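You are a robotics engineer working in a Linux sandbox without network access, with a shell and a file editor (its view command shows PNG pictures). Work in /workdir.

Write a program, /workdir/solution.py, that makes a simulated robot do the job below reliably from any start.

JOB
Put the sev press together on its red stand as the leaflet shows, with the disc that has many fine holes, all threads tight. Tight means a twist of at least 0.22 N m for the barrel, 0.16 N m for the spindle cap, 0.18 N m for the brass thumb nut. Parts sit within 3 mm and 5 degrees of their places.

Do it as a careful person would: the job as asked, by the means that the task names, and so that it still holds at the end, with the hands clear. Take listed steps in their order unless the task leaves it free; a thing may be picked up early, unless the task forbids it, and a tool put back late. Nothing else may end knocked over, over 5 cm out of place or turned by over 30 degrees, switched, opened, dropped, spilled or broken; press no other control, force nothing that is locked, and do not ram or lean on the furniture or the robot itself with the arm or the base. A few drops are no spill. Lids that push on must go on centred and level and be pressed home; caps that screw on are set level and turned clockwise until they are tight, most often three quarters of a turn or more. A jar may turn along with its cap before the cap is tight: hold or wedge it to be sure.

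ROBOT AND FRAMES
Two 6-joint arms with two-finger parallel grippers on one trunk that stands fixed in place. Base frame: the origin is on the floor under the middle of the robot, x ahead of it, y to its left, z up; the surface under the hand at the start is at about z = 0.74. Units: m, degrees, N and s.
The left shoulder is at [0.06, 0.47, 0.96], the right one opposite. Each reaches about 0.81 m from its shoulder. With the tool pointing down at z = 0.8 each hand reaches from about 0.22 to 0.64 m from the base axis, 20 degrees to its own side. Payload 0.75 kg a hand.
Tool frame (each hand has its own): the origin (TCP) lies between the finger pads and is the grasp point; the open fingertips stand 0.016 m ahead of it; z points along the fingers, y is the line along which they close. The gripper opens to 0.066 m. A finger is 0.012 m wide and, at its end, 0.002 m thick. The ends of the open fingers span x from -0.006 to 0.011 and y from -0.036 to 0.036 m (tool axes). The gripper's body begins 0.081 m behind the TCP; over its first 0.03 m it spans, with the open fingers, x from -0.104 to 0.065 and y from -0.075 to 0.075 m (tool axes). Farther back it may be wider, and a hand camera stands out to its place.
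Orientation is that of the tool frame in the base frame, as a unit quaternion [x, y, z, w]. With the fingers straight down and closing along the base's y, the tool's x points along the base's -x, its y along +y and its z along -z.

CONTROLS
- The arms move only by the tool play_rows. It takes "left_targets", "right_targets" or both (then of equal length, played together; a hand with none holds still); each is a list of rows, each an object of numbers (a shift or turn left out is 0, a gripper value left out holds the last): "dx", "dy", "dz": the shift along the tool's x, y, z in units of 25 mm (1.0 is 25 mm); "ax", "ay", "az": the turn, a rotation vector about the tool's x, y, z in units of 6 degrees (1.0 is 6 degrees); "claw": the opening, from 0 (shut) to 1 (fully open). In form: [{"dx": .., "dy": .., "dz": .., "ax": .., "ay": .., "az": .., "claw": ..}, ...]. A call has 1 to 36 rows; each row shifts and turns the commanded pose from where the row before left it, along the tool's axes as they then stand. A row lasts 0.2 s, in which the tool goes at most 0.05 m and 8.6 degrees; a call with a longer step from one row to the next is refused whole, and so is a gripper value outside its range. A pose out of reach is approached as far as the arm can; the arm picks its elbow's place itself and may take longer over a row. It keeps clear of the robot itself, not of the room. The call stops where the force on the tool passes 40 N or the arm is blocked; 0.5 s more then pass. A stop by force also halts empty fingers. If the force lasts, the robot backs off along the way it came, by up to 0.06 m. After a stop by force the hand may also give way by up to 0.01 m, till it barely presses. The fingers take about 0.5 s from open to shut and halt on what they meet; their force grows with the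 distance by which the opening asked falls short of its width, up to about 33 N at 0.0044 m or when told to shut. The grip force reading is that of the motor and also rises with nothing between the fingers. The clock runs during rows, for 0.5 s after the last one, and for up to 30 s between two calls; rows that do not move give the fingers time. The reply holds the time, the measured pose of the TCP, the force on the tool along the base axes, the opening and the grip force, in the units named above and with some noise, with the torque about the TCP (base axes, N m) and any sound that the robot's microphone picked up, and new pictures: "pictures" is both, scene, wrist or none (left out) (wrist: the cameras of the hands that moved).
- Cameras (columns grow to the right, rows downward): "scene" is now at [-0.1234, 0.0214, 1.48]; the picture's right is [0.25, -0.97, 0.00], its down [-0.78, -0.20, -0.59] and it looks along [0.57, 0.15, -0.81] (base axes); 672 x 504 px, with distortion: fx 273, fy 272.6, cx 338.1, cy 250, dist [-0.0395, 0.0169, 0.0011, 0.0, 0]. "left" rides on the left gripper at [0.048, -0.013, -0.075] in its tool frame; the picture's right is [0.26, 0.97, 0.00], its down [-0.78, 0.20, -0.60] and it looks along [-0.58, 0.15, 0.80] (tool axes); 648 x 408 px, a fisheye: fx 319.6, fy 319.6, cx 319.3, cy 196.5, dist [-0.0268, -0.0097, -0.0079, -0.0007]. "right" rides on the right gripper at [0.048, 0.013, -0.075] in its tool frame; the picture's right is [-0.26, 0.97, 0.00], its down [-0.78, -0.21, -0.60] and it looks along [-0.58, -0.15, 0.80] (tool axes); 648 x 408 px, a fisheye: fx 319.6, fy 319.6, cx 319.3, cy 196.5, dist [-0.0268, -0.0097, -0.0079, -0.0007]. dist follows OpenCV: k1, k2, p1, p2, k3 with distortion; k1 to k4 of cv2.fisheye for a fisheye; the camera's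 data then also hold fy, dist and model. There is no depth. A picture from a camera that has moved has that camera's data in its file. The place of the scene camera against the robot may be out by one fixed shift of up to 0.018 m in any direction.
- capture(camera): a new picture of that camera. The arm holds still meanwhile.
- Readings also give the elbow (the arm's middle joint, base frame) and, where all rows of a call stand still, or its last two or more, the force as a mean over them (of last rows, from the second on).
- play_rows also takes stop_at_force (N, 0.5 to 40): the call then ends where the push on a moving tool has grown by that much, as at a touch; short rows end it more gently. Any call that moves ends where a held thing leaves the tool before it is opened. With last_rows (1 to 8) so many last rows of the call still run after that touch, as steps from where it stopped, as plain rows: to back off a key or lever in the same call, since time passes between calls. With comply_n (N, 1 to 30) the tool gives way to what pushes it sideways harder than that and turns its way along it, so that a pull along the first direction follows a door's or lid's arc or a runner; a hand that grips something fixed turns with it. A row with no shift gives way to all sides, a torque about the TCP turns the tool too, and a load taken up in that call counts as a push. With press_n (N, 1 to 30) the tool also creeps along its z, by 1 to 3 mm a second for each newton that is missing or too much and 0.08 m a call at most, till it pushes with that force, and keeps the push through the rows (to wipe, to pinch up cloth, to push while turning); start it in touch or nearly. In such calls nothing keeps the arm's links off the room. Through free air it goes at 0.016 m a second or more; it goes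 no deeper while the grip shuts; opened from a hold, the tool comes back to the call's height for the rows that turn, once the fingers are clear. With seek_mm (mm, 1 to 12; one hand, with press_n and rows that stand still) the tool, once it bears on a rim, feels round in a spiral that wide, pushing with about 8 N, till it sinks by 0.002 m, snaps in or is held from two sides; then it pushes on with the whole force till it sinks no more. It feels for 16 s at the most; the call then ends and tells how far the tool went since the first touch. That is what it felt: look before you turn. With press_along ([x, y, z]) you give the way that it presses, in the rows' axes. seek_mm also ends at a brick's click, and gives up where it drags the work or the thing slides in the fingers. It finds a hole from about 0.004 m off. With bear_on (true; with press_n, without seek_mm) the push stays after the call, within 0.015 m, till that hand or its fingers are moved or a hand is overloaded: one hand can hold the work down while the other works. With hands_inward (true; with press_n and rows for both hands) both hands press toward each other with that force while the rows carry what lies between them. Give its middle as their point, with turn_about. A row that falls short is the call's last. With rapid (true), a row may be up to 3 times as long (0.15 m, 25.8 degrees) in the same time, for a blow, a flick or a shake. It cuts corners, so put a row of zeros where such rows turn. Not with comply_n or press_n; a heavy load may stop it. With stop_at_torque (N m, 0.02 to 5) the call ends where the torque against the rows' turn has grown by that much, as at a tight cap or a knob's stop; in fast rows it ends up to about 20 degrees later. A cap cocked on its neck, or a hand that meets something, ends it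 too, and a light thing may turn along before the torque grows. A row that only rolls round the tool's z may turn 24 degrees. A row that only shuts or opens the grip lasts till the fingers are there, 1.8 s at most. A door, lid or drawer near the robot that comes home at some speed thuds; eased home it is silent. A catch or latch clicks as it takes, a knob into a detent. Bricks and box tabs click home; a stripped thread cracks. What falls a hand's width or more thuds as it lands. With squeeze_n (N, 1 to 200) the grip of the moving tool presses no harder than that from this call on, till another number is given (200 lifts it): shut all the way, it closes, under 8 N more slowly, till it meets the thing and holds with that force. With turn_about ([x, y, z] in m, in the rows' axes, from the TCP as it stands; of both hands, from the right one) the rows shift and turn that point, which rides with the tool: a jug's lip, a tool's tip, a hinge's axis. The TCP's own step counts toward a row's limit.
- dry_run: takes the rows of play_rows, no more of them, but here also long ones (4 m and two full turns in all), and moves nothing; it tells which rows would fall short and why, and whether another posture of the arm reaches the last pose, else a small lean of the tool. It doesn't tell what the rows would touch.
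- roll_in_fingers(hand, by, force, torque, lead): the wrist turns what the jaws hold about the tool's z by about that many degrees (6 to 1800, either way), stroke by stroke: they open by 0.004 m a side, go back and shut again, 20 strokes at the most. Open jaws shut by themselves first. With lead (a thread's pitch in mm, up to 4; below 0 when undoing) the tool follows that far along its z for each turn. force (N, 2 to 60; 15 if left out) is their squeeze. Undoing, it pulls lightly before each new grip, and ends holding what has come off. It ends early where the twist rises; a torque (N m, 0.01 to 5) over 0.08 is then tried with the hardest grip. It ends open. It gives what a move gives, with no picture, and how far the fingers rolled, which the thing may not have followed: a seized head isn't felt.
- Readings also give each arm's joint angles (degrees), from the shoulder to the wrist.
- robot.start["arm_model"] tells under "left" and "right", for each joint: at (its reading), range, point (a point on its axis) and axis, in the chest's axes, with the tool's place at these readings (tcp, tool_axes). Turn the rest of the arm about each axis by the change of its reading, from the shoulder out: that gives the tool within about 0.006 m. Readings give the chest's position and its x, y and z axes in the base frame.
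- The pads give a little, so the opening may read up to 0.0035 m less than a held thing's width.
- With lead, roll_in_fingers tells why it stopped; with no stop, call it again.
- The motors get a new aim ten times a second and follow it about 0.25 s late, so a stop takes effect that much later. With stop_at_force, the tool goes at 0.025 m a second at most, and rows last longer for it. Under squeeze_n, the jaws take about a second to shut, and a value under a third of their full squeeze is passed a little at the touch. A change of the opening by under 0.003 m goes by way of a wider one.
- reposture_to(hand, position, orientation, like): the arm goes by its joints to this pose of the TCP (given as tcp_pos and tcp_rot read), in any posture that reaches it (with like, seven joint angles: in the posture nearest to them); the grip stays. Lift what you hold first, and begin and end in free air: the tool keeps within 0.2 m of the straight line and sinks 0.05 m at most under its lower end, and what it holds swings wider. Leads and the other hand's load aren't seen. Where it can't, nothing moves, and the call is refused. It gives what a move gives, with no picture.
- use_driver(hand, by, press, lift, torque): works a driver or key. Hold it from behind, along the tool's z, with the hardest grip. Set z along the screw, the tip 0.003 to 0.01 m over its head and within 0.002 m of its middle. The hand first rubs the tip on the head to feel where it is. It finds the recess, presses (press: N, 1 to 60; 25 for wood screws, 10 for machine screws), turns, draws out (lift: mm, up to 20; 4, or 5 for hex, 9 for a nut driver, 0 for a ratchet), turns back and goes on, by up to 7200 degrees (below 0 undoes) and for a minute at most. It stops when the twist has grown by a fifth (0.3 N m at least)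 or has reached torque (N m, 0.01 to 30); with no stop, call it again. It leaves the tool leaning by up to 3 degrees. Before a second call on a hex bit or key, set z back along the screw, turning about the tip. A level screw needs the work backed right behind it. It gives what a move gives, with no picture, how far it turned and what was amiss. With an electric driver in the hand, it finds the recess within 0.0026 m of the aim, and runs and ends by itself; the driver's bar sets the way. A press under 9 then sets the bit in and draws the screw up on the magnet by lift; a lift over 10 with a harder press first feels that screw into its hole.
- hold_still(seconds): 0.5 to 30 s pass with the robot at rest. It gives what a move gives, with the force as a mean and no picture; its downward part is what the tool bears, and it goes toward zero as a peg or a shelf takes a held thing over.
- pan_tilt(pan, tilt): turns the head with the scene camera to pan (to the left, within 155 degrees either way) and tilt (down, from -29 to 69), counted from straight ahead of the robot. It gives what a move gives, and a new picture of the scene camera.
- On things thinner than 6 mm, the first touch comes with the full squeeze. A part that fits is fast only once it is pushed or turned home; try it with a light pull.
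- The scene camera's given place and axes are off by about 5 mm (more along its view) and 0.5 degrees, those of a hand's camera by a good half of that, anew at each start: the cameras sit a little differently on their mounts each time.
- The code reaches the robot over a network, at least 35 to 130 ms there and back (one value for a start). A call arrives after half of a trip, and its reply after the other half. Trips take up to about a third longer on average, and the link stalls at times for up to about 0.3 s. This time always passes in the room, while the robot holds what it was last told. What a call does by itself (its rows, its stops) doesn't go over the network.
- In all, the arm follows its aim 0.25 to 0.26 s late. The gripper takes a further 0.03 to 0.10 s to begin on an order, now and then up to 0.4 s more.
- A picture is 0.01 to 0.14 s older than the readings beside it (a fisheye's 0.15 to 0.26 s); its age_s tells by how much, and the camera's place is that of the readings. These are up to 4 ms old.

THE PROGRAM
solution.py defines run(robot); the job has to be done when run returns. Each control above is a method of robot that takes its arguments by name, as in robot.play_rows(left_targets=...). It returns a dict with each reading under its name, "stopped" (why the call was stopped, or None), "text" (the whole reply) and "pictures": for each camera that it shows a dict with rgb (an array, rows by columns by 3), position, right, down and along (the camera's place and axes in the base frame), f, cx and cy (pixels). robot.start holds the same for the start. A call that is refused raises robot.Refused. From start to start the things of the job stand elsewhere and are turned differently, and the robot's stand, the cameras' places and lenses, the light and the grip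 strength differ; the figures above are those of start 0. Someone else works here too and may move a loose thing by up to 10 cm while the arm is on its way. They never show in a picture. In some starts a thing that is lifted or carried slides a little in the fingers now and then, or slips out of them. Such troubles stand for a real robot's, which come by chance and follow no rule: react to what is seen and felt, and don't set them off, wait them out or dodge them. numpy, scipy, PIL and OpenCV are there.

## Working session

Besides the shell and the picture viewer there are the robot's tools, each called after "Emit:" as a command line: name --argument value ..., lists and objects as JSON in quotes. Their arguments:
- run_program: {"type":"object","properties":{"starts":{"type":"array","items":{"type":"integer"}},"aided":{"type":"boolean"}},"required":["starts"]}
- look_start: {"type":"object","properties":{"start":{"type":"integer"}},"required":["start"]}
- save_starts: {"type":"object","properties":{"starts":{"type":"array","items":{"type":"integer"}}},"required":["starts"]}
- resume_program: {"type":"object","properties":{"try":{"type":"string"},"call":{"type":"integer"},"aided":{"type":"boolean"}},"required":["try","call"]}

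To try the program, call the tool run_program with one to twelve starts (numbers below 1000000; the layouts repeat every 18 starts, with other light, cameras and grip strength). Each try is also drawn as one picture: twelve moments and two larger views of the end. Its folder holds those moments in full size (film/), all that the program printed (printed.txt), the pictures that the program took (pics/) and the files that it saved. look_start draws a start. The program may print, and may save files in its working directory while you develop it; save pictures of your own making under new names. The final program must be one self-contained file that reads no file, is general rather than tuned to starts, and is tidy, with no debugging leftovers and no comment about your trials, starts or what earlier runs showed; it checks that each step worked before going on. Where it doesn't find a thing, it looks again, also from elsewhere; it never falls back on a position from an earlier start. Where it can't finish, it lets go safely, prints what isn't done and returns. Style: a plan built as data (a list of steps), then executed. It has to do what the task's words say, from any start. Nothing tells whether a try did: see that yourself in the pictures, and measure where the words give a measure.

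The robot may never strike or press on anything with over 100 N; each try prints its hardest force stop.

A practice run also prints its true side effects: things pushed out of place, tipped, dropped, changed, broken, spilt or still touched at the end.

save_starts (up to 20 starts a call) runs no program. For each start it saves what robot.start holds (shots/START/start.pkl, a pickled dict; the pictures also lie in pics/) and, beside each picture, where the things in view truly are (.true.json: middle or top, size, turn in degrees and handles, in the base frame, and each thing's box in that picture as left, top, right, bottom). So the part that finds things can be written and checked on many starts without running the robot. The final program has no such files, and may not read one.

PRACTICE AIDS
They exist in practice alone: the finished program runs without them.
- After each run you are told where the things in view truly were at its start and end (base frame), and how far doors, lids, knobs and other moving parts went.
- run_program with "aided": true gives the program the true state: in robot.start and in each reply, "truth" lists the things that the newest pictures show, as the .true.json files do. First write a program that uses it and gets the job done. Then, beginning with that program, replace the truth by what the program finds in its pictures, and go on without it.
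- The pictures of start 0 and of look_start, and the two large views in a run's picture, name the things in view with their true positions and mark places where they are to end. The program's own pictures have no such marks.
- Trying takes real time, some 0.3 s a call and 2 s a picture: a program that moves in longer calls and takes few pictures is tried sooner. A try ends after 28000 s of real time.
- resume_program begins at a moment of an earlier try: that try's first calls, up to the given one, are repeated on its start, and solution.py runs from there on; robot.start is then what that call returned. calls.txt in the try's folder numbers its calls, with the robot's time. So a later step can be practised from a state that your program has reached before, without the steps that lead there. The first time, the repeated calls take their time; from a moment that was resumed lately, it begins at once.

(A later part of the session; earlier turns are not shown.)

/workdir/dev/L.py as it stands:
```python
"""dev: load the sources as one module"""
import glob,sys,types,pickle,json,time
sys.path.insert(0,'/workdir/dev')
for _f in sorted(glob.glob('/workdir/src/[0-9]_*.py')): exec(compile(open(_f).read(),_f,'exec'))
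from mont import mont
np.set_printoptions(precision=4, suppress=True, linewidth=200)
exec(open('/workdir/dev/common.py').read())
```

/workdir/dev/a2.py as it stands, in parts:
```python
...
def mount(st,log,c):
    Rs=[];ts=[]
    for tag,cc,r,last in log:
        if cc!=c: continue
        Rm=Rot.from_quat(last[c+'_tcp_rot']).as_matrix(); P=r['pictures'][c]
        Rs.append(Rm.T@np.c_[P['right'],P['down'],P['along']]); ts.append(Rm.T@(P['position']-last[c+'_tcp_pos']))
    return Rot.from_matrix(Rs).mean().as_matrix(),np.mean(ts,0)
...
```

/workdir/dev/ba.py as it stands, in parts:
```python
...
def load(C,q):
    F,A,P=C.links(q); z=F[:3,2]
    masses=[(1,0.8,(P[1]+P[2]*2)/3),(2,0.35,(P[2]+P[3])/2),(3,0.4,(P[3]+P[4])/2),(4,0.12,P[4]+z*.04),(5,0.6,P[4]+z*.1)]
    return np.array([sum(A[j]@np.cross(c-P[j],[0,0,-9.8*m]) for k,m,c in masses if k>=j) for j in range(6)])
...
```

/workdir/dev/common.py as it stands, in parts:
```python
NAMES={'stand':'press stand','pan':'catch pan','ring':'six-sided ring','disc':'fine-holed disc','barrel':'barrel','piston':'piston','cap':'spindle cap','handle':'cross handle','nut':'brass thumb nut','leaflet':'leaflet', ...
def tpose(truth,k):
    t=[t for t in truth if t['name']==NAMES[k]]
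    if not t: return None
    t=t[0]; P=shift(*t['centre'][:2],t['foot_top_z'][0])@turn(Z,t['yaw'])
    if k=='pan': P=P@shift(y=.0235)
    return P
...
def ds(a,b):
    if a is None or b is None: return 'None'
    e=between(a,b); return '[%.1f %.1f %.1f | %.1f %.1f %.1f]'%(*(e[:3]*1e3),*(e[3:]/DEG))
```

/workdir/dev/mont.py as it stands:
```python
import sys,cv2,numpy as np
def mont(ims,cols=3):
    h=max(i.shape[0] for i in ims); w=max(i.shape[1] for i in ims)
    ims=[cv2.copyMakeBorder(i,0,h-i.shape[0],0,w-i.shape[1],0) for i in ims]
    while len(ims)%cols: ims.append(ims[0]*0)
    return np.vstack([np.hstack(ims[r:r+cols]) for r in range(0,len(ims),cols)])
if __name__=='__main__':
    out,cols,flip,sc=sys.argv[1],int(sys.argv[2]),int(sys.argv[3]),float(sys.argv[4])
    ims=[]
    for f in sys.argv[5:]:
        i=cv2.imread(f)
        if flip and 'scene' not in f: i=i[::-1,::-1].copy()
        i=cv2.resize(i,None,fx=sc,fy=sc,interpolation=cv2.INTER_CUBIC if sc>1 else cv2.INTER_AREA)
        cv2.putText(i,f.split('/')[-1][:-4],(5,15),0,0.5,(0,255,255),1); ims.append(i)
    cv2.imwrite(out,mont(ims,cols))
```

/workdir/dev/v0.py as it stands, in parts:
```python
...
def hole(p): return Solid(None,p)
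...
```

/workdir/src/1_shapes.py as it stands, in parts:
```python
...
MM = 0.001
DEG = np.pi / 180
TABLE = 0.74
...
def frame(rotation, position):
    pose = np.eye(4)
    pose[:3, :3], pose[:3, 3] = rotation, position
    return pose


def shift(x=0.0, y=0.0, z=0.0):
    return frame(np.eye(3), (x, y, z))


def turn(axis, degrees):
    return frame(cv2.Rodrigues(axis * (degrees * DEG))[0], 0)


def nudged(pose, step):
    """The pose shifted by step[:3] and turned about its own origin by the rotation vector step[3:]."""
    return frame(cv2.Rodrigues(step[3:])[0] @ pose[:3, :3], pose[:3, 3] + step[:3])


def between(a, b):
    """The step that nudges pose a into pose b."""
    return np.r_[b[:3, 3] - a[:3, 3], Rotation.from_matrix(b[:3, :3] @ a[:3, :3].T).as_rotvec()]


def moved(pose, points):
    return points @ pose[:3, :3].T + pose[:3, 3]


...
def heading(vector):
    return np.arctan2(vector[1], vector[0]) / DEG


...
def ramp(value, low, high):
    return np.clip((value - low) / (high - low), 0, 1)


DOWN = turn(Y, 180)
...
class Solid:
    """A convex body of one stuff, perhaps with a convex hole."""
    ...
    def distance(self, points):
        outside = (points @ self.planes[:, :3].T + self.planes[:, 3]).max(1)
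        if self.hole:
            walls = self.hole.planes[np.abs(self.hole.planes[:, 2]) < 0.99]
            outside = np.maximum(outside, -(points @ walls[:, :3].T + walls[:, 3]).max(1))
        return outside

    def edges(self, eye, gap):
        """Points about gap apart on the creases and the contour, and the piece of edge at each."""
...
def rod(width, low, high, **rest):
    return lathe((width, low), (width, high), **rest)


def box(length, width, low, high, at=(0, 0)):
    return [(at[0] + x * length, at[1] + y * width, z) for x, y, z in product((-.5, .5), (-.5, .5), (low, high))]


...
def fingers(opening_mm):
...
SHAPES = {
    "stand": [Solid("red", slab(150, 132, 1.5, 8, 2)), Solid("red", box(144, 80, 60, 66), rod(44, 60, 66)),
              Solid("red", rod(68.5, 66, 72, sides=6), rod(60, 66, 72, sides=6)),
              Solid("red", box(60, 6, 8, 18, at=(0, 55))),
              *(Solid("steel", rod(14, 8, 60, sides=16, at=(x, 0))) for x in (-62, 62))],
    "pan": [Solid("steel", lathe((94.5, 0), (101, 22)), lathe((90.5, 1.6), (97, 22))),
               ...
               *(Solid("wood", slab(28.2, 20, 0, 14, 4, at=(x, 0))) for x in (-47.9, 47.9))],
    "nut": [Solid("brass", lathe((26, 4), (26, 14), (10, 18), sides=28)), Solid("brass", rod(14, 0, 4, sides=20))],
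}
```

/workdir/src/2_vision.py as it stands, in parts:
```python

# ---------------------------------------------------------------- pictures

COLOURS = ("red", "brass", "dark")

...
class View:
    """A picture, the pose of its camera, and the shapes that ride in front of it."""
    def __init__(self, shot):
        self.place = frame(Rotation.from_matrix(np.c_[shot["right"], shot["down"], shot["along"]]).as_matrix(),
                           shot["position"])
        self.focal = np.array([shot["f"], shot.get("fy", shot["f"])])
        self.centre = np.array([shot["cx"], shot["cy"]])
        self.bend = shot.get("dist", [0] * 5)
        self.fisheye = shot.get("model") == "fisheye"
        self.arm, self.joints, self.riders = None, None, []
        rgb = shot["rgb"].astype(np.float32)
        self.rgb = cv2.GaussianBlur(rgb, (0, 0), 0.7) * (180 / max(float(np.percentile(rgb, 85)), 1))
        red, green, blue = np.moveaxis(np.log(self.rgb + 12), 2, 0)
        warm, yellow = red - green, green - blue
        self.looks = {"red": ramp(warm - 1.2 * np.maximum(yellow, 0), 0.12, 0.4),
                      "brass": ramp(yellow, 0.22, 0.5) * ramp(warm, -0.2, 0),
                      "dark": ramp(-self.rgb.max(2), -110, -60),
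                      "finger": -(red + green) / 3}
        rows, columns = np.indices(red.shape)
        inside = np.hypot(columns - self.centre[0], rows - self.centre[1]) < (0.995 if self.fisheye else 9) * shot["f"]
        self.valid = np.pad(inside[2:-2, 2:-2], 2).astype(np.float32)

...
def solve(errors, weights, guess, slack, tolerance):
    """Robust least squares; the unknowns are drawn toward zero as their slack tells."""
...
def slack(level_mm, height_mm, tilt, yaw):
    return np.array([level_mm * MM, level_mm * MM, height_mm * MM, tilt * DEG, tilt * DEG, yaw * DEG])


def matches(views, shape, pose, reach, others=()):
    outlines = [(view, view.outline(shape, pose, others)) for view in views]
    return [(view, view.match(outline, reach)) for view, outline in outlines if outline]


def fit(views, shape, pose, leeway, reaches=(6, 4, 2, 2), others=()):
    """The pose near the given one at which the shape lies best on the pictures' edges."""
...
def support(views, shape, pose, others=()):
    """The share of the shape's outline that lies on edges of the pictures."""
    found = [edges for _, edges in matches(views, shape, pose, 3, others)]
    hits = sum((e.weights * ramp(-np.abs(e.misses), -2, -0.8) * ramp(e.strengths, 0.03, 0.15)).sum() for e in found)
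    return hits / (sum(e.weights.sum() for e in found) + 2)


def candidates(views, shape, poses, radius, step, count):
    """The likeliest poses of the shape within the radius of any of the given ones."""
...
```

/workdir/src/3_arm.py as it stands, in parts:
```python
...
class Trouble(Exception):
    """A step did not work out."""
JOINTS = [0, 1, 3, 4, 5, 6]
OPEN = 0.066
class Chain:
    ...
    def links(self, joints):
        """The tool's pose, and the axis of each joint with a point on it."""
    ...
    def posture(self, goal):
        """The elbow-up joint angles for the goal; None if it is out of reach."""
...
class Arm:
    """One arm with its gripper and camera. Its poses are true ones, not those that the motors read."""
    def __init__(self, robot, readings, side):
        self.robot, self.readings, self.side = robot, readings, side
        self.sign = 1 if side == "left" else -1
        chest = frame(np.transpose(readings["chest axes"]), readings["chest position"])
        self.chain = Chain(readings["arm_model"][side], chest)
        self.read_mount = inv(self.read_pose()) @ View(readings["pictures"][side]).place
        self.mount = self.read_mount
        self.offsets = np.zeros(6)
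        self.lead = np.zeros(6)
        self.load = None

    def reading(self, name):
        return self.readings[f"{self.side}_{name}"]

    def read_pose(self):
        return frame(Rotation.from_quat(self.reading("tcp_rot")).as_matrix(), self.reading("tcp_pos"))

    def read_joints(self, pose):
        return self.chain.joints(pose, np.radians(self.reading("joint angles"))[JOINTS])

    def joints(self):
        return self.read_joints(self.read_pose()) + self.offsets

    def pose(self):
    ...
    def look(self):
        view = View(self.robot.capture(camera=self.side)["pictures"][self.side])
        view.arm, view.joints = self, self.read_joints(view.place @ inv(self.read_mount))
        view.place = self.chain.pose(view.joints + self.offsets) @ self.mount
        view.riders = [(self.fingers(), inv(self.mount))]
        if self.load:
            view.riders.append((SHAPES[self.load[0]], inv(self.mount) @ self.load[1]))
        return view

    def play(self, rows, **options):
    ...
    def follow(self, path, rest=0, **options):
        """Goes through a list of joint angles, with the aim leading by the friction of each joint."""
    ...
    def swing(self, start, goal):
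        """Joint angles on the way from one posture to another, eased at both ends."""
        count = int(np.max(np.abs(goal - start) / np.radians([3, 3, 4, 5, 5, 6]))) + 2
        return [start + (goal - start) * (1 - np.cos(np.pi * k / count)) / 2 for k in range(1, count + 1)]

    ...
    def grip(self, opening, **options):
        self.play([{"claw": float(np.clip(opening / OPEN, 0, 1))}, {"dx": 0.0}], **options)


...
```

View /workdir/pics/m.png

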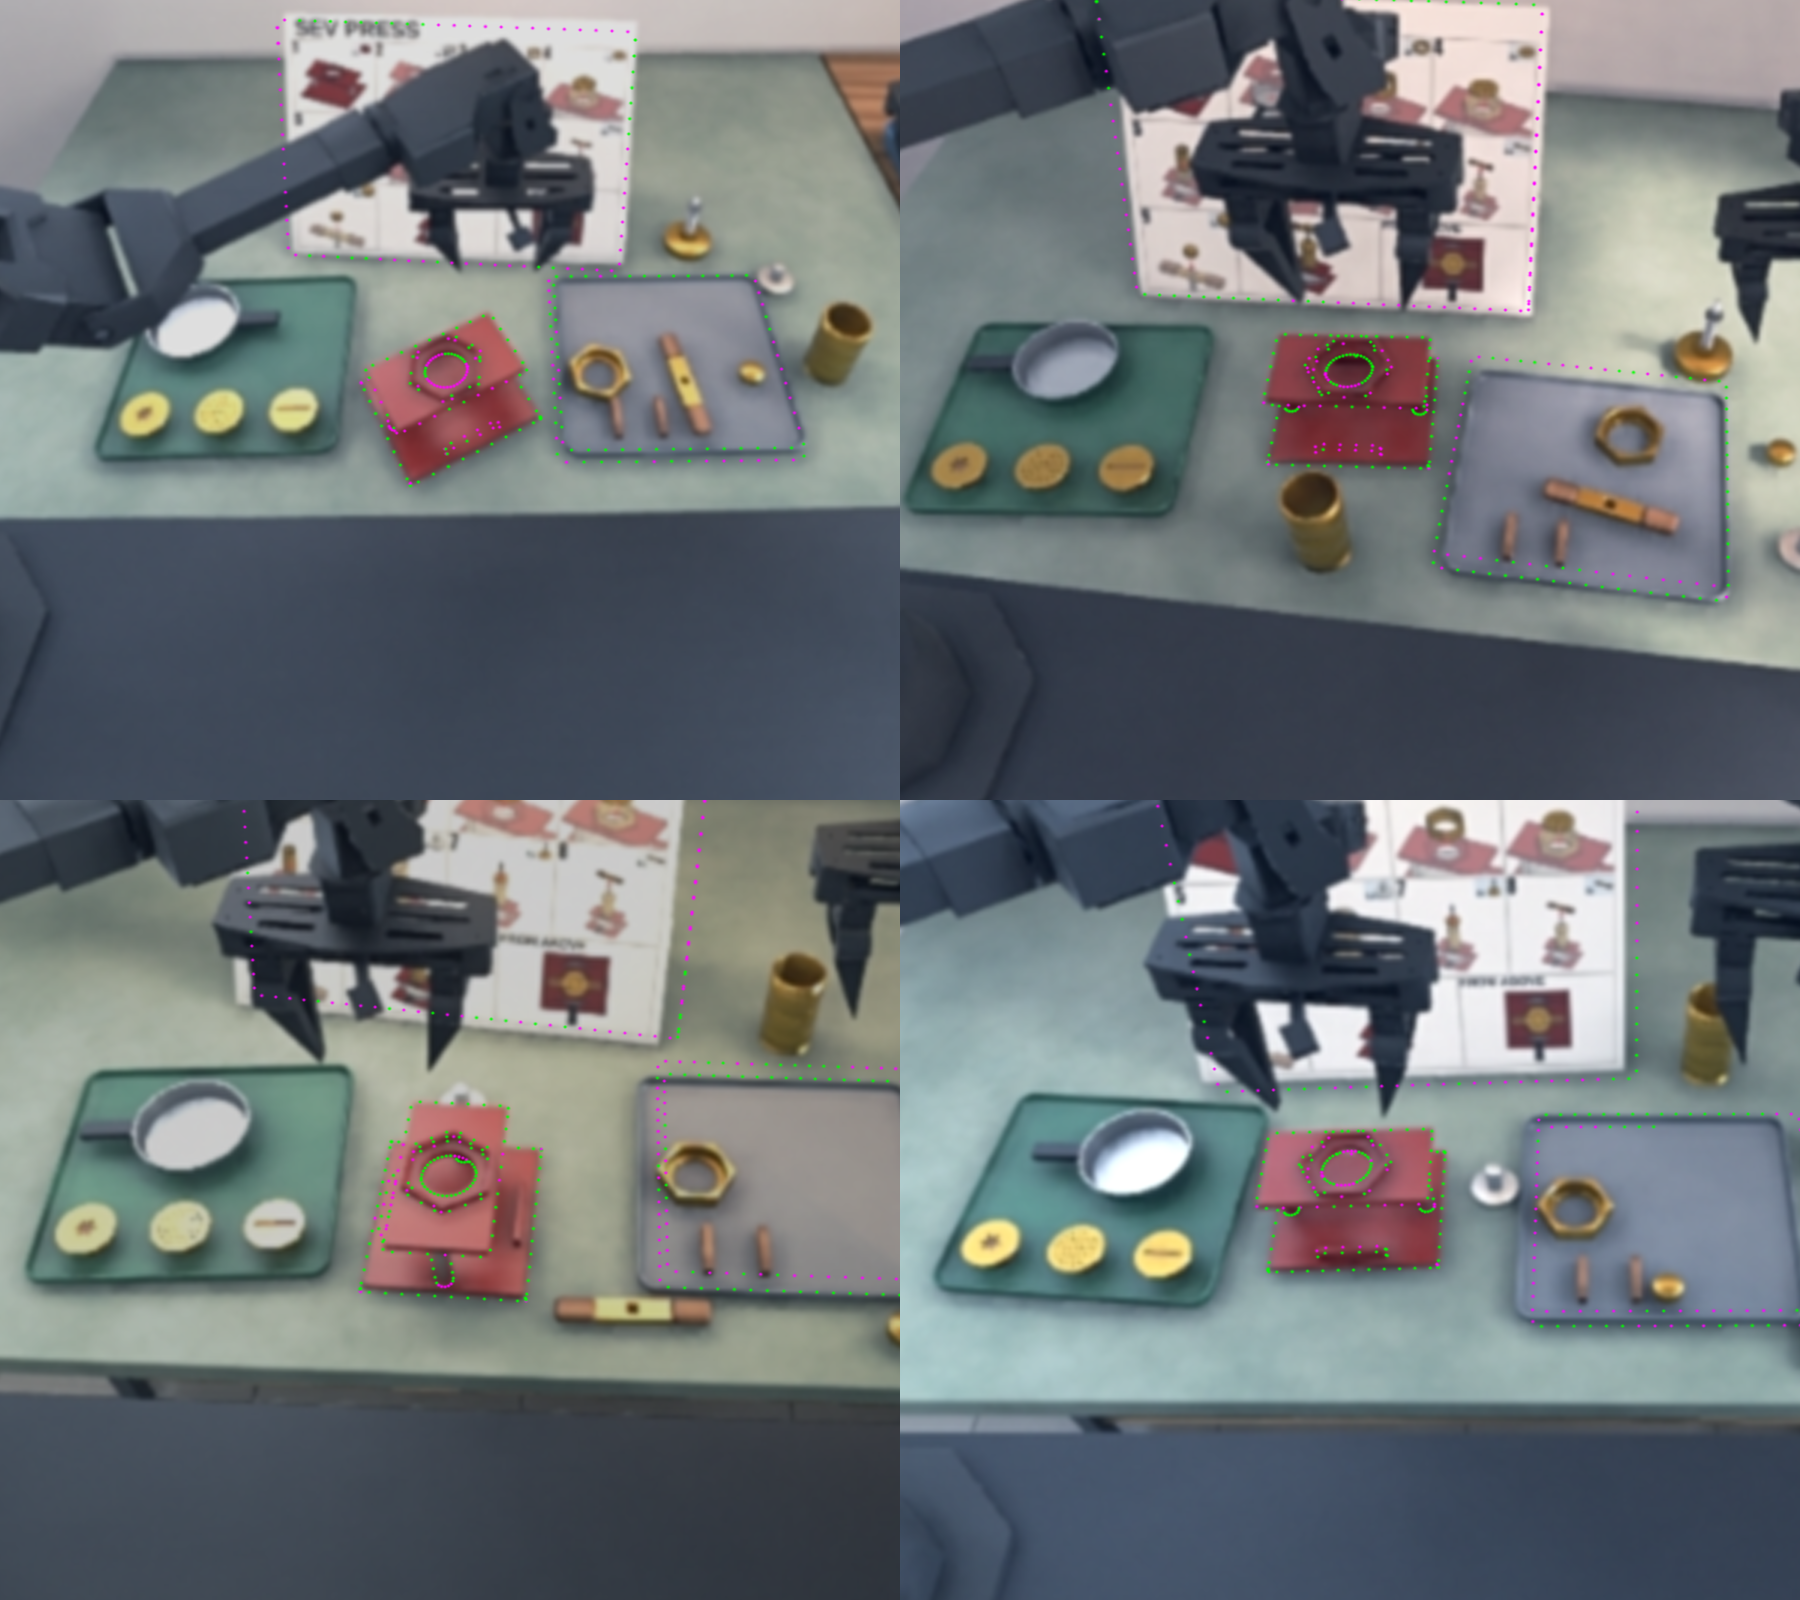

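```bash
cd /workdir/src; python3 - <<'E'
s=open('1_shapes.py').read()
s=s.replace('''Solid("brass", rod(14, 0, 4, sides=20))],
}''','''Solid("brass", rod(14, 0, 4, sides=20))],
    "leaflet": [Solid("paper", [(x, y, z) for x in (-210, 210) for y, z in ((-96, 0), (40, 265), (-92, 0))])],
    "green tray": [Solid("green", box(250, 230, 0, 18), box(240, 220, 4, 18))],
    "grey tray": [Solid("grey", box(250, 230, 0, 16), box(240, 220, 4, 16)),
                  *(Solid("wood", box(8, 36, 4, 16, at=(x, -75))) for x in (-67, -23))],
}''')
s=s.replace('''            walls = self.hole.planes[np.abs(self.hole.planes[:, 2]) < 0.99]
''','''            walls = self.hole.planes[self.hole.planes[:, 2] < 0.99]
''')
open('1_shapes.py','w').write(s)
s=open('2_vision.py').read()
s=s.replace('''self.arm, self.joints, self.riders = None, None, []''','''self.read_place, self.arm, self.joints, self.riders = self.place, None, None, []''')
s=s.replace('''COLOURS = ("red", "brass", "dark")''','''COLOURS = ("red", "brass", "dark", "green")''')
s=s.replace('''                      "dark": ramp''','''                      "green": ramp(-warm, 0.15, 0.45),
                      "dark": ramp''')
s+='''
def search(views, shape, poses, radius, step, leeway, count=4, others=()):
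    """The best fit of the shape near any of the poses, and its support."""
    fits = [fit(views, shape, pose, leeway, others=others)
            for pose in candidates(lambda _: views, shape, poses, radius, step, count)]
    return max(((pose, support(views, shape, pose, others)) for pose in fits), key=lambda pair: pair[1])

'''
open('2_vision.py','w').write(s)
s=open('3_arm.py').read()
s=s.replace('''        self.read_mount = inv(self.read_pose()) @ View(readings["pictures"][side]).place
        self.mount = self.read_mount
''','''        self.mount = self.read_mount = inv(self.read_pose()) @ View(readings["pictures"][side]).place
        self.pictures = 1
''')
s=s.replace('''        view.arm, view.joints = self, self.read_joints(view.place @ inv(self.read_mount))
        view.place = self.chain.pose(view.joints + self.offsets) @ self.mount
        view.riders = [(self.fingers(), inv(self.mount))]
        if self.load:
            view.riders.append((SHAPES[self.load[0]], inv(self.mount) @ self.load[1]))
        return view
''','''        self.pictures += 1
        change = between(self.read_mount, inv(self.read_pose()) @ view.read_place)
        self.read_mount = nudged(self.read_mount, change / self.pictures)
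        view.arm, view.joints = self, self.joints()
        view.riders = [(self.fingers(), inv(self.mount))]
        if self.load:
            view.riders.append((SHAPES[self.load], inv(self.mount) @ self.hold))
        return self.placed(view)

    def placed(self, view):
        """Gives the view its true place, as far as the arm is calibrated."""
        view.joints = self.chain.joints(view.read_place @ inv(self.read_mount), view.joints)
        view.place = self.chain.pose(view.joints + self.offsets) @ self.mount
        return view

    def find_mount(self):
        """Tells from the outline of the fingers how the camera sits on the hand."""
        view = self.look()
        view.place, view.riders = np.eye(4), []
        leeway = np.r_[[3 * MM] * 3, [0.15 * DEG] * 3]
        self.mount = inv(fit([view], self.fingers(), inv(self.mount), leeway, (30, 20, 10, 6, 3, 2)))
''')
s=s.replace("        self.load = None\n","        self.load, self.hold = None, None\n")
s=s.replace('''    def read_joints(self, pose):
        return self.chain.joints(pose, np.radians(self.reading("joint angles"))[JOINTS])

    def joints(self):
        return self.read_joints(self.read_pose()) + self.offsets
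''','''    def joints(self):
        return self.chain.joints(self.read_pose(), np.radians(self.reading("joint angles"))[JOINTS]) + self.offsets
''')
open('3_arm.py','w').write(s)
E
cat > 4_cell.py <<'E'

# ---------------------------------------------------------------- the work place

def skeleton(shape, gap):
    """Points on the edges of a shape."""
    return np.vstack([solid.edges(X + Y, gap)[0][::1 + len(solid.corners) // 30] for solid in shape]
                     + [solid.corners for solid in shape if len(solid.corners) <= 12])


@lru_cache(maxsize=None)
def hand_points(opening_mm):
    body = product(np.linspace(-104, 65, 7), np.linspace(-75, 75, 7), (-81, -125))
    camera = product((35, 80), (-35, 0, 35), (-65, -110))
    return np.vstack([skeleton(fingers(opening_mm)[::3], 8 * MM), np.array([*body, *camera]) * MM])


def vantage(arm, point, bearing, slant, distance, roll):
    """The pose from which the hand's camera sees the point just past the fingertips.

    The bearing counts from the way that leads from the shoulder to the point.
    """
    tool = turn(Z, heading(point - arm.chain.shoulder) + bearing) @ turn(Y, -slant)
    sight = -tool[:3, 2]
    tool = tool @ turn(Z, roll) @ turn(Y, 19) @ DOWN
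    return frame(tool[:3, :3], point - sight * distance - moved(tool, arm.mount[:3, 3]))


class Cell:
    """What is known of the table, and how the arms get about over it."""

    def __init__(self, robot):
        self.robot = robot
        self.readings = dict(robot.start)
        self.arms = self.left, self.right = [Arm(robot, self.readings, side) for side in ("left", "right")]
        self.places = {}
        self.scene_shift = np.eye(4)

    # ---- getting about

    def clearance(self, points, without=()):
        """The distance from the points to the table or the nearest thing on it."""
        least = points[:, 2].min() - TABLE
        for name, pose in self.places.items():
            if name not in without:
                local = moved(inv(pose), points)
                low, high = extent(name)
                local = local[np.maximum(low - local, local - high).max(1) < least]
                if len(local):
                    least = min(least, *(solid.distance(local).min() for solid in SHAPES[name]))
        return least

    def room(self, arm, joints, without=()):
        """The clearance of the forearm, the hand and its load in this posture."""
        pose, _, points = arm.chain.links(joints)
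        forearm = np.linspace(points[2], points[4], 8)
        limbs = [moved(pose, hand_points(round(arm.reading("width") / MM))), forearm, forearm - 0.04 * Z]
        if arm.load:
            limbs.append(moved(pose @ arm.hold, part_points(arm.load)))
        return self.clearance(np.vstack(limbs), without)

    def travel(self, arm, goal, **options):
        """Brings the hand to the goal, no higher over the things than is needed to clear them."""
        start, end = arm.joints(), arm.chain.posture(goal)
        if end is None:
            raise Trouble(f"a pose is out of the {arm.side} arm's reach")
        raise_arm = np.radians([0, -5, 0, 0, 5, 0])

        @lru_cache(maxsize=None)
        def upright_room(last, notches):
            return self.room(arm, (end if last else start) + notches * raise_arm)

        def way(notches):
            corners = [start, start + notches[0] * raise_arm, end + notches[1] * raise_arm, end]
            corners[1:3] = [np.minimum(corner, arm.chain.high) for corner in corners[1:3]]
            return [arm.swing(a, b) if norm(a - b) > DEG / 10 else [b] for a, b in zip(corners, corners[1:])]

        for notches in sorted(product((0, 1, 2, 3, 4, 6, 8), repeat=2), key=sum):
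            rises = [upright_room(last, k) - min(upright_room(last, 0), 15 * MM)
                     for last in (0, 1) for k in range(notches[last] + 1)]
            if min(rises) > -5 * MM and all(self.room(arm, joints) > 20 * MM for joints in way(notches)[1]):
                stopped = arm.follow(sum(way(notches), []), **options)
                if stopped:
                    raise Trouble(f"the {arm.side} arm was stopped on its way: {stopped}")
                return
        raise Trouble(f"the {arm.side} arm has no clear way")

    def park(self, arm):
        rest = shift(0.33, 0.56 * arm.sign, 1.0) @ DOWN
        if norm(between(arm.pose(), rest)[:3]) > 0.04:
            self.travel(arm, rest)

    def other(self, arm):
        return self.right if arm is self.left else self.left

    def view_from(self, arm, point, bearing, slant, nearest, roll):
        """A picture of the point from as near as the arm gets in this direction, or None."""
        for distance in np.arange(nearest, 0.5, 0.025):
            pose = vantage(arm, point, bearing, slant, distance, roll)
            joints = arm.chain.posture(pose)
            if joints is not None and joints[2] > 40 * DEG and self.room(arm, joints) > 50 * MM:
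                self.travel(arm, pose, rest=2)
                return arm.look()
        return None

    # ---- finding the furnishings and calibrating

    def overview(self, pan=8, tilt=52):
        view = View(self.robot.pan_tilt(pan=pan, tilt=tilt)["pictures"]["scene"])
        view.place = self.scene_shift @ view.place
        return view

    def find_furnishings(self):
        """Finds the stand, the trays and the leaflet with the head's camera."""
        sought = {"stand": (range(0, 180, 15), 0.55), "leaflet": (range(-130, -49, 5), 0.5),
                  "green tray": (range(-180, 0, 6), 0.5), "grey tray": (range(-180, 0, 6), 0.5)}
        for arm in self.arms:
            self.park(arm)
        for pan in (8, 30, -15):
            view = self.overview(pan)
            for name, (yaws, enough) in list(sought.items()):
                spots = [shift(x, y, TABLE) for x in (0.36, 0.54, 0.72) for y in np.arange(-0.3, 0.61, 0.18)]
                if name == "grey tray" and "green tray" in self.places:
                    spots = [spot for spot in spots if norm(between(spot, self.places["green tray"])[:2]) > 0.2]
                poses = [spot @ turn(Z, yaw) for spot in spots for yaw in yaws]
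                pose, share = search([view], SHAPES[name], poses, 0.1, 10 * MM, slack(10, 3, 0.5, 10))
                if share > enough:
                    self.places[name] = pose
                    del sought[name]
            if not sought:
                break
        if "stand" in sought:
            raise Trouble("the red stand is not to be seen")

    def calibrate(self):
        """Finds the errors of the joint readings from pictures of the stand taken all round it."""
        rough, seen = self.places["stand"], []
        for arm in (self.left, self.right):
            self.park(self.other(arm))
            arm.grip(OPEN)
            arm.find_mount()
            for count, angles in enumerate(CALIBRATION_VIEWS[arm.side]):
                stand = self.places["stand"]
                view = self.view_from(arm, moved(stand, 0.035 * Z), *angles)
                if view:
                    poses = [shift(z=z) @ stand @ turn(Z, yaw) for yaw in (-8, 0, 8) for z in (-0.015, 0, 0.015)]
                    pose, share = search([view], SHAPES["stand"], poses, 0.1, 5 * MM, slack(20, 20, 6, 10))
                    if share > 0.5:
                        seen += matches([view], SHAPES["stand"], pose, 2)
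                        self.adjust(seen, (1000, 1000, 2))
            if sum(view.arm is arm for view, _ in seen) < 3:
                raise Trouble(f"the {arm.side} camera does not see the stand")
        views = [view for view, _ in seen]
        ends = [self.places["stand"] @ turn(Z, yaw) for yaw in (0, 180)]
        stop, rest = SHAPES["stand"][3:4], SHAPES["stand"][:3] + SHAPES["stand"][4:]
        self.places["stand"] = max(ends, key=lambda pose: support(views, stop, pose, [(rest, pose)]))
        for reach in (3, 2):
            self.adjust(matches(views, SHAPES["stand"], self.places["stand"], reach), (1,))
        self.scene_shift = shift(*between(rough, self.places["stand"])[:2]) @ self.scene_shift
        for name in self.places.keys() - {"stand"}:
            self.places[name] = shift(*between(rough, self.places["stand"])[:2]) @ self.places[name]
        self.views = views

    def adjust(self, seen, tolerances):
        """Fits the joint offsets of both arms and the stand's pose to the edges seen."""
        stand = shift(*self.places["stand"][:2, 3], TABLE) @ turn(Z, heading(self.places["stand"][:3, 0]))
        leeway = np.r_[np.radians([0.7, 0.7, 0.7, 4, 4, 4] * 2), slack(30, 0.5, 0.05, 10)]

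        def errors(x):
            offsets = {self.left: x[:6], self.right: x[6:12]}
            for view, _ in seen:
                view.place = view.arm.chain.pose(view.joints + offsets[view.arm]) @ view.arm.mount
            return np.concatenate([view.errors(edges, nudged(stand, x[12:])) for view, edges in seen])

        for view, _ in seen:
            view.arm.placed(view)
        unknowns = np.r_[self.left.offsets, self.right.offsets, np.zeros(6)]
        weights = 0.2 * np.concatenate([edges.weights * edges.strengths for _, edges in seen])
        for tolerance in tolerances:
            unknowns = solve(errors, weights, unknowns, leeway, tolerance)
        self.left.offsets, self.right.offsets = unknowns[:6], unknowns[6:12]
        self.places["stand"] = nudged(stand, unknowns[12:])
        for view, _ in seen:
            view.arm.placed(view)


# bearing, slant, least distance, roll
CALIBRATION_VIEWS = {
    "left": [(0, 20, 0.28, 0), (45, 38, 0.24, -30), (20, 25, 0.22, 55), (90, 15, 0.22, 30),
             (0, 45, 0.24, 0), (-45, 38, 0.24, 30), (-20, 25, 0.22, -55), (-90, 15, 0.22, -30), (0, 0, 0.22, 0)],
    "right": [(0, 45, 0.26, 0), (-25, 48, 0.24, 10), (-15, 42, 0.24, -50), (0, 55, 0.24, 0),
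              (20, 48, 0.24, -10), (10, 42, 0.24, 50), (0, 35, 0.22, 0)],
}


@lru_cache(maxsize=None)
def part_points(name):
    return skeleton(SHAPES[name], 10 * MM)


@lru_cache(maxsize=None)
def extent(name):
    corners = np.vstack([solid.corners for solid in SHAPES[name]])
    return corners.min(0), corners.max(0)

E
cd /workdir; cat > build.py <<'E'
"""build.py [hook files...]  -> solution.py ; without hooks it is the final program"""
import glob,sys
t=''.join(open(f).read() for f in sorted(glob.glob('src/[0-9]_*.py')))
if sys.argv[1:]:
    for f in ['common','hook']+[a for a in sys.argv[1:] if a!='hook']: t+='\n'+open(f'dev/{f}.py').read()
open('solution.py','w').write(t.rstrip()+'\n'); compile(t,'s','exec')
E
cat > dev/hook.py <<'E'
import pickle,time,traceback,os
np.set_printoptions(precision=4, suppress=True, linewidth=200)
class Spy:
    def __init__(s,r):
        s._r=r; s.start=r.start; s.Refused=r.Refused; s.n=0; s.truth={t['name']:t for t in r.start.get('truth',[])}; s.calls=[]; s.t=0
    def __getattr__(s,k):
        f=getattr(s._r,k)
        def g(**a):
            s.n+=1; o=f(**a)
            for t in o.get('truth') or []: s.truth[t['name']]=t
            s.t=o.get('time_s',s.t)
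            s.calls.append((s.n,k,a,{k:v for k,v in o.items() if k not in('pictures',)}))
            if o.get('stopped'): log('  stopped:',o['stopped'])
            for key in o:
                if key not in s.start and key not in('taken','stopped','text','truth'): log('  +',key,o[key])
            return o
        return g
SPY=None; VIEWS=[]; T0=time.time()
def log(*a):
    with open('log.txt','a') as f: print('%d %.0fs'%(SPY.n,SPY.t),*a,file=f)
def tp(k): return tpose(list(SPY.truth.values()),k)
_vi=View.__init__
def _init(s,shot):
    _vi(s,shot); s.rec=dict(shot=shot,n=SPY.n if SPY else 0,truth=list(SPY.truth.values()) if SPY else None); VIEWS.append(s.rec)
View.__init__=_init
_pl=Arm.placed
def _placed(s,v):
    _pl(s,v); v.rec.update(place=v.place,side=s.side,mount=s.mount)
    if 'width' not in v.rec: v.rec.update(width=s.reading('width'),load=s.load,hold=s.hold)
    return v
Arm.placed=_placed
_ov=Cell.overview
def _overview(s,*a,**k):
    v=_ov(s,*a,**k); v.rec.update(place=v.place,side='scene'); return v
Cell.overview=_overview
def state(c): return dict(arms=[{k:v for k,v in a.__dict__.items() if k not in('robot','readings','chain')} for a in c.arms],model=c.readings['arm_model'],cell={k:v for k,v in c.__dict__.items() if k not in('robot','readings','arms','left','right','views')})
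STATES={}
def mark(c,tag):
    STATES[tag]=STATES[SPY.n]=pickle.loads(pickle.dumps(state(c))); log('MARK',tag)
def restore(robot,path,tag,cls):
    st=pickle.load(open(f'/workdir/runs/{path}/states.pkl','rb'))[tag]
    robot.start=dict(robot.start); robot.start.update(robot.hold_still(seconds=0.5)); robot.start['arm_model']=st['model']
    robot.start['pictures']=pickle.load(open('/workdir/shots/0/start.pkl','rb'))['pictures']
    c=cls(robot); c.__dict__.update(st['cell'])
    for a,d in zip(c.arms,st['arms']): a.__dict__.update(d)
    return c
def devrun(body):
    def run(robot):
        global SPY
        SPY=Spy(robot)
        try: body(SPY)
        except Exception: log(traceback.format_exc()); print(traceback.format_exc()[-600:])
        log('END cpu %.0f real %.0f'%(time.process_time(),time.time()-T0))
        for r in VIEWS: r['shot']=dict(r['shot'],rgb=cv2.imencode('.png',r['shot']['rgb'])[1])
        pickle.dump(VIEWS,open('views.pkl','wb')); pickle.dump(STATES,open('states.pkl','wb')); pickle.dump(SPY.calls,open('calls.pkl','wb'))
    return run
E
cat >> dev/L.py <<'E'
def loadview(r):
    v=View(dict(r['shot'],rgb=cv2.imdecode(r['shot']['rgb'],1))); v.rec=r; v.n=r['n']
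    if 'place' in r: v.place=r['place']
    if 'mount' in r:
        v.riders=[(fingers(round(r['width']/MM,1)),inv(r['mount']))]
        if r['load']: v.riders.append((SHAPES[r['load']],inv(r['mount'])@r['hold']))
    return v
def recs(run): return [r for r in pickle.load(open(f'/workdir/runs/{run}/views.pkl','rb')) if 'place' in r]
E
cat > dev/e1.py <<'E'
@devrun
def run(robot):
    c=Cell(robot); c.find_furnishings()
    for k,p in c.places.items(): log(k,ds(tp(k),p))
    c.calibrate()
    for k,p in c.places.items(): log(k,ds(tp(k),p))
    for a in c.arms: log(a.side,(a.offsets/DEG).round(2),ds(a.read_mount,a.mount),[round(support([v],SHAPES['stand'],c.places['stand']),2).item() for v in c.views if v.arm is a])
    S=SHAPES['stand']; log('ends',[round(support(c.views,S[3:4],p,[(S[:3]+S[4:],p)]),2).item() for p in (c.places['stand'],c.places['stand']@turn(Z,180))])
    for a,pts in((c.right,[(.35,-.03),(.55,-.1),(.55,-.3),(.35,-.25)]),(c.left,[(.4,.5),(.35,.3),(.5,.1),(.33,.08)])):
        c.park(c.other(a))
        for p in pts:
            v=c.view_from(a,np.array([*p,TABLE]),0,25,.3,0)
            if v: v.rec['tag']='survey'
    c.park(c.left); c.overview().rec['tag']='survey'; mark(c,'cal')
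E
python3 build.py e1
```

```text
(no output)
```

Emit:
run_program --starts '[5,7,16]' --aided true

```text
start 5: the program ran to its end; ended at 154 s after 58 calls; force stops 0; side effects: none; picture: runs/006_start5/film.png
truly, at the start (base frame, m): press stand middle [0.427, 0.194, 0.776], turned -90.0 degrees; catch pan middle [0.463, 0.565, 0.755], turned 164.0 degrees; six-sided ring middle [0.389, 0.05, 0.752], turned -90.0 degrees; fine-holed disc middle [0.318, 0.475, 0.759], turned -93.0 degrees; piston middle [0.394, -0.03, 0.76], turned -90.0 degrees; cross handle middle [0.363, -0.101, 0.751], turned -166.0 degrees; barrel middle [0.569, -0.069, 0.784], turned 15.0 degrees; spindle cap middle [0.432, -0.198, 0.784], turned -151.0 degrees; brass thumb nut middle [0.319, 0.192, 0.749], turned -48.0 degrees; grey tray middle [0.389, -0.025, 0.748], turned -90.0 degrees; slit disc middle [0.314, 0.397, 0.759], turned -93.0 degrees; green tray middle [0.39, 0.472, 0.749], turned -93.0 degrees; leaflet middle [0.671, 0.194, 0.873], turned -91.0 degrees; star disc middle [0.321, 0.553, 0.759], turned -93.0 degrees
truly, at the end (base frame, m): press stand middle [0.427, 0.194, 0.776], turned -90.0 degrees; catch pan middle [0.463, 0.565, 0.755], turned 164.0 degrees; six-sided ring middle [0.389, 0.05, 0.752], turned -90.0 degrees; fine-holed disc middle [0.318, 0.475, 0.759], turned -93.0 degrees; piston middle [0.394, -0.03, 0.76], turned -90.0 degrees; cross handle middle [0.363, -0.101, 0.751], turned -166.0 degrees; barrel middle [0.569, -0.069, 0.784], turned 15.0 degrees; spindle cap middle [0.432, -0.198, 0.784], turned -151.0 degrees; brass thumb nut middle [0.319, 0.192, 0.749], turned -48.0 degrees; star disc middle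 [0.321, 0.553, 0.759], turned -93.0 degrees; folded yellow t-shirt middle [0.433, -0.509, 0.77], turned -89.0 degrees; green tray middle [0.39, 0.472, 0.749], turned -93.0 degrees; folded yellow t-shirt middle [0.437, -0.505, 0.75], turned -91.0 degrees; slit disc middle [0.314, 0.397, 0.759], turned -93.0 degrees; blue basket middle [0.664, -0.538, 0.757], turned 0.0 degrees

start 7: the program ran to its end; ended at 147 s after 57 calls; force stops 0; side effects: none; picture: runs/006_start7/film.png
truly, at the start (base frame, m): press stand middle [0.442, 0.215, 0.776], turned -85.0 degrees; catch pan middle [0.449, 0.533, 0.755], turned -171.0 degrees; six-sided ring middle [0.434, -0.051, 0.752], turned -17.0 degrees; fine-holed disc middle [0.328, 0.485, 0.759], turned -84.0 degrees; piston middle [0.331, -0.209, 0.756], turned -134.0 degrees; cross handle middle [0.354, -0.036, 0.751], turned 77.0 degrees; barrel middle [0.285, 0.213, 0.784], turned -152.0 degrees; spindle cap middle [0.548, -0.123, 0.784], turned -34.0 degrees; brass thumb nut middle [0.433, -0.195, 0.749], turned 28.0 degrees; grey tray middle [0.386, -0.019, 0.748], turned -91.0 degrees; slit disc middle [0.337, 0.407, 0.759], turned -84.0 degrees; folded yellow t-shirt middle [0.433, -0.509, 0.77], turned -89.0 degrees; folded yellow t-shirt middle [0.437, -0.505, 0.75], turned -91.0 degrees; leaflet middle [0.671, 0.27, 0.873], turned -87.0 degrees
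truly, at the end (base frame, m): press stand middle [0.442, 0.215, 0.776], turned -85.0 degrees; catch pan middle [0.449, 0.533, 0.755], turned -171.0 degrees; six-sided ring middle [0.434, -0.051, 0.752], turned -17.0 degrees; fine-holed disc middle [0.328, 0.485, 0.759], turned -84.0 degrees; piston middle [0.331, -0.209, 0.756], turned -134.0 degrees; cross handle middle [0.354, -0.036, 0.751], turned 77.0 degrees; barrel middle [0.285, 0.213, 0.784], turned -152.0 degrees; spindle cap middle [0.548, -0.123, 0.784], turned -34.0 degrees; brass thumb nut middle [0.433, -0.195, 0.749], turned 28.0 degrees; star disc middle [0.32, 0.562, 0.759], turned -84.0 degrees; folded yellow t-shirt middle [0.433, -0.509, 0.77], turned -89.0 degrees; green tray middle [0.4, 0.492, 0.749], turned -84.0 degrees; folded yellow t-shirt middle [0.437, -0.505, 0.75], turned -91.0 degrees; slit disc middle [0.337, 0.407, 0.759], turned -84.0 degrees; blue basket middle [0.664, -0.538, 0.757], turned 0.0 degrees

start 16: the program ran to its end; ended at 150 s after 57 calls; force stops 0; side effects: none; picture: runs/006_start16/film.png
truly, at the start (base frame, m): press stand middle [0.376, 0.222, 0.776], turned -120.0 degrees; catch pan middle [0.413, 0.537, 0.755], turned 17.0 degrees; six-sided ring middle [0.538, -0.041, 0.748], turned -180.0 degrees; fine-holed disc middle [0.311, 0.472, 0.759], turned -73.0 degrees; piston middle [0.463, 0.034, 0.76], turned -141.0 degrees; cross handle middle [0.386, -0.015, 0.751], turned 84.0 degrees; barrel middle [0.27, -0.198, 0.784], turned -61.0 degrees; spindle cap middle [0.459, -0.095, 0.788], turned -90.0 degrees; brass thumb nut middle [0.47, -0.199, 0.749], turned -173.0 degrees; grey tray middle [0.389, -0.025,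 0.748], turned -90.0 degrees; slit disc middle [0.335, 0.398, 0.759], turned -73.0 degrees; leaflet middle [0.666, 0.254, 0.873], turned -84.0 degrees; green tray middle [0.38, 0.494, 0.749], turned -73.0 degrees; star disc middle [0.288, 0.546, 0.759], turned -73.0 degrees
truly, at the end (base frame, m): press stand middle [0.376, 0.222, 0.776], turned -120.0 degrees; catch pan middle [0.413, 0.537, 0.755], turned 17.0 degrees; six-sided ring middle [0.538, -0.041, 0.748], turned -180.0 degrees; fine-holed disc middle [0.311, 0.472, 0.759], turned -73.0 degrees; piston middle [0.463, 0.034, 0.76], turned -141.0 degrees; cross handle middle [0.386, -0.015, 0.751], turned 84.0 degrees; barrel middle [0.27, -0.198, 0.784], turned -61.0 degrees; spindle cap middle [0.459, -0.095, 0.788], turned -90.0 degrees; brass thumb nut middle [0.47, -0.199, 0.749], turned -173.0 degrees; star disc middle [0.288, 0.546, 0.759], turned -73.0 degrees; folded yellow t-shirt middle [0.433, -0.509, 0.77], turned -89.0 degrees; green tray middle [0.38, 0.494, 0.749], turned -73.0 degrees; folded yellow t-shirt middle [0.437, -0.505, 0.75], turned -91.0 degrees; slit disc middle [0.335, 0.398, 0.759], turned -73.0 degrees; blue basket middle [0.664, -0.538, 0.757], turned 0.0 degrees
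```

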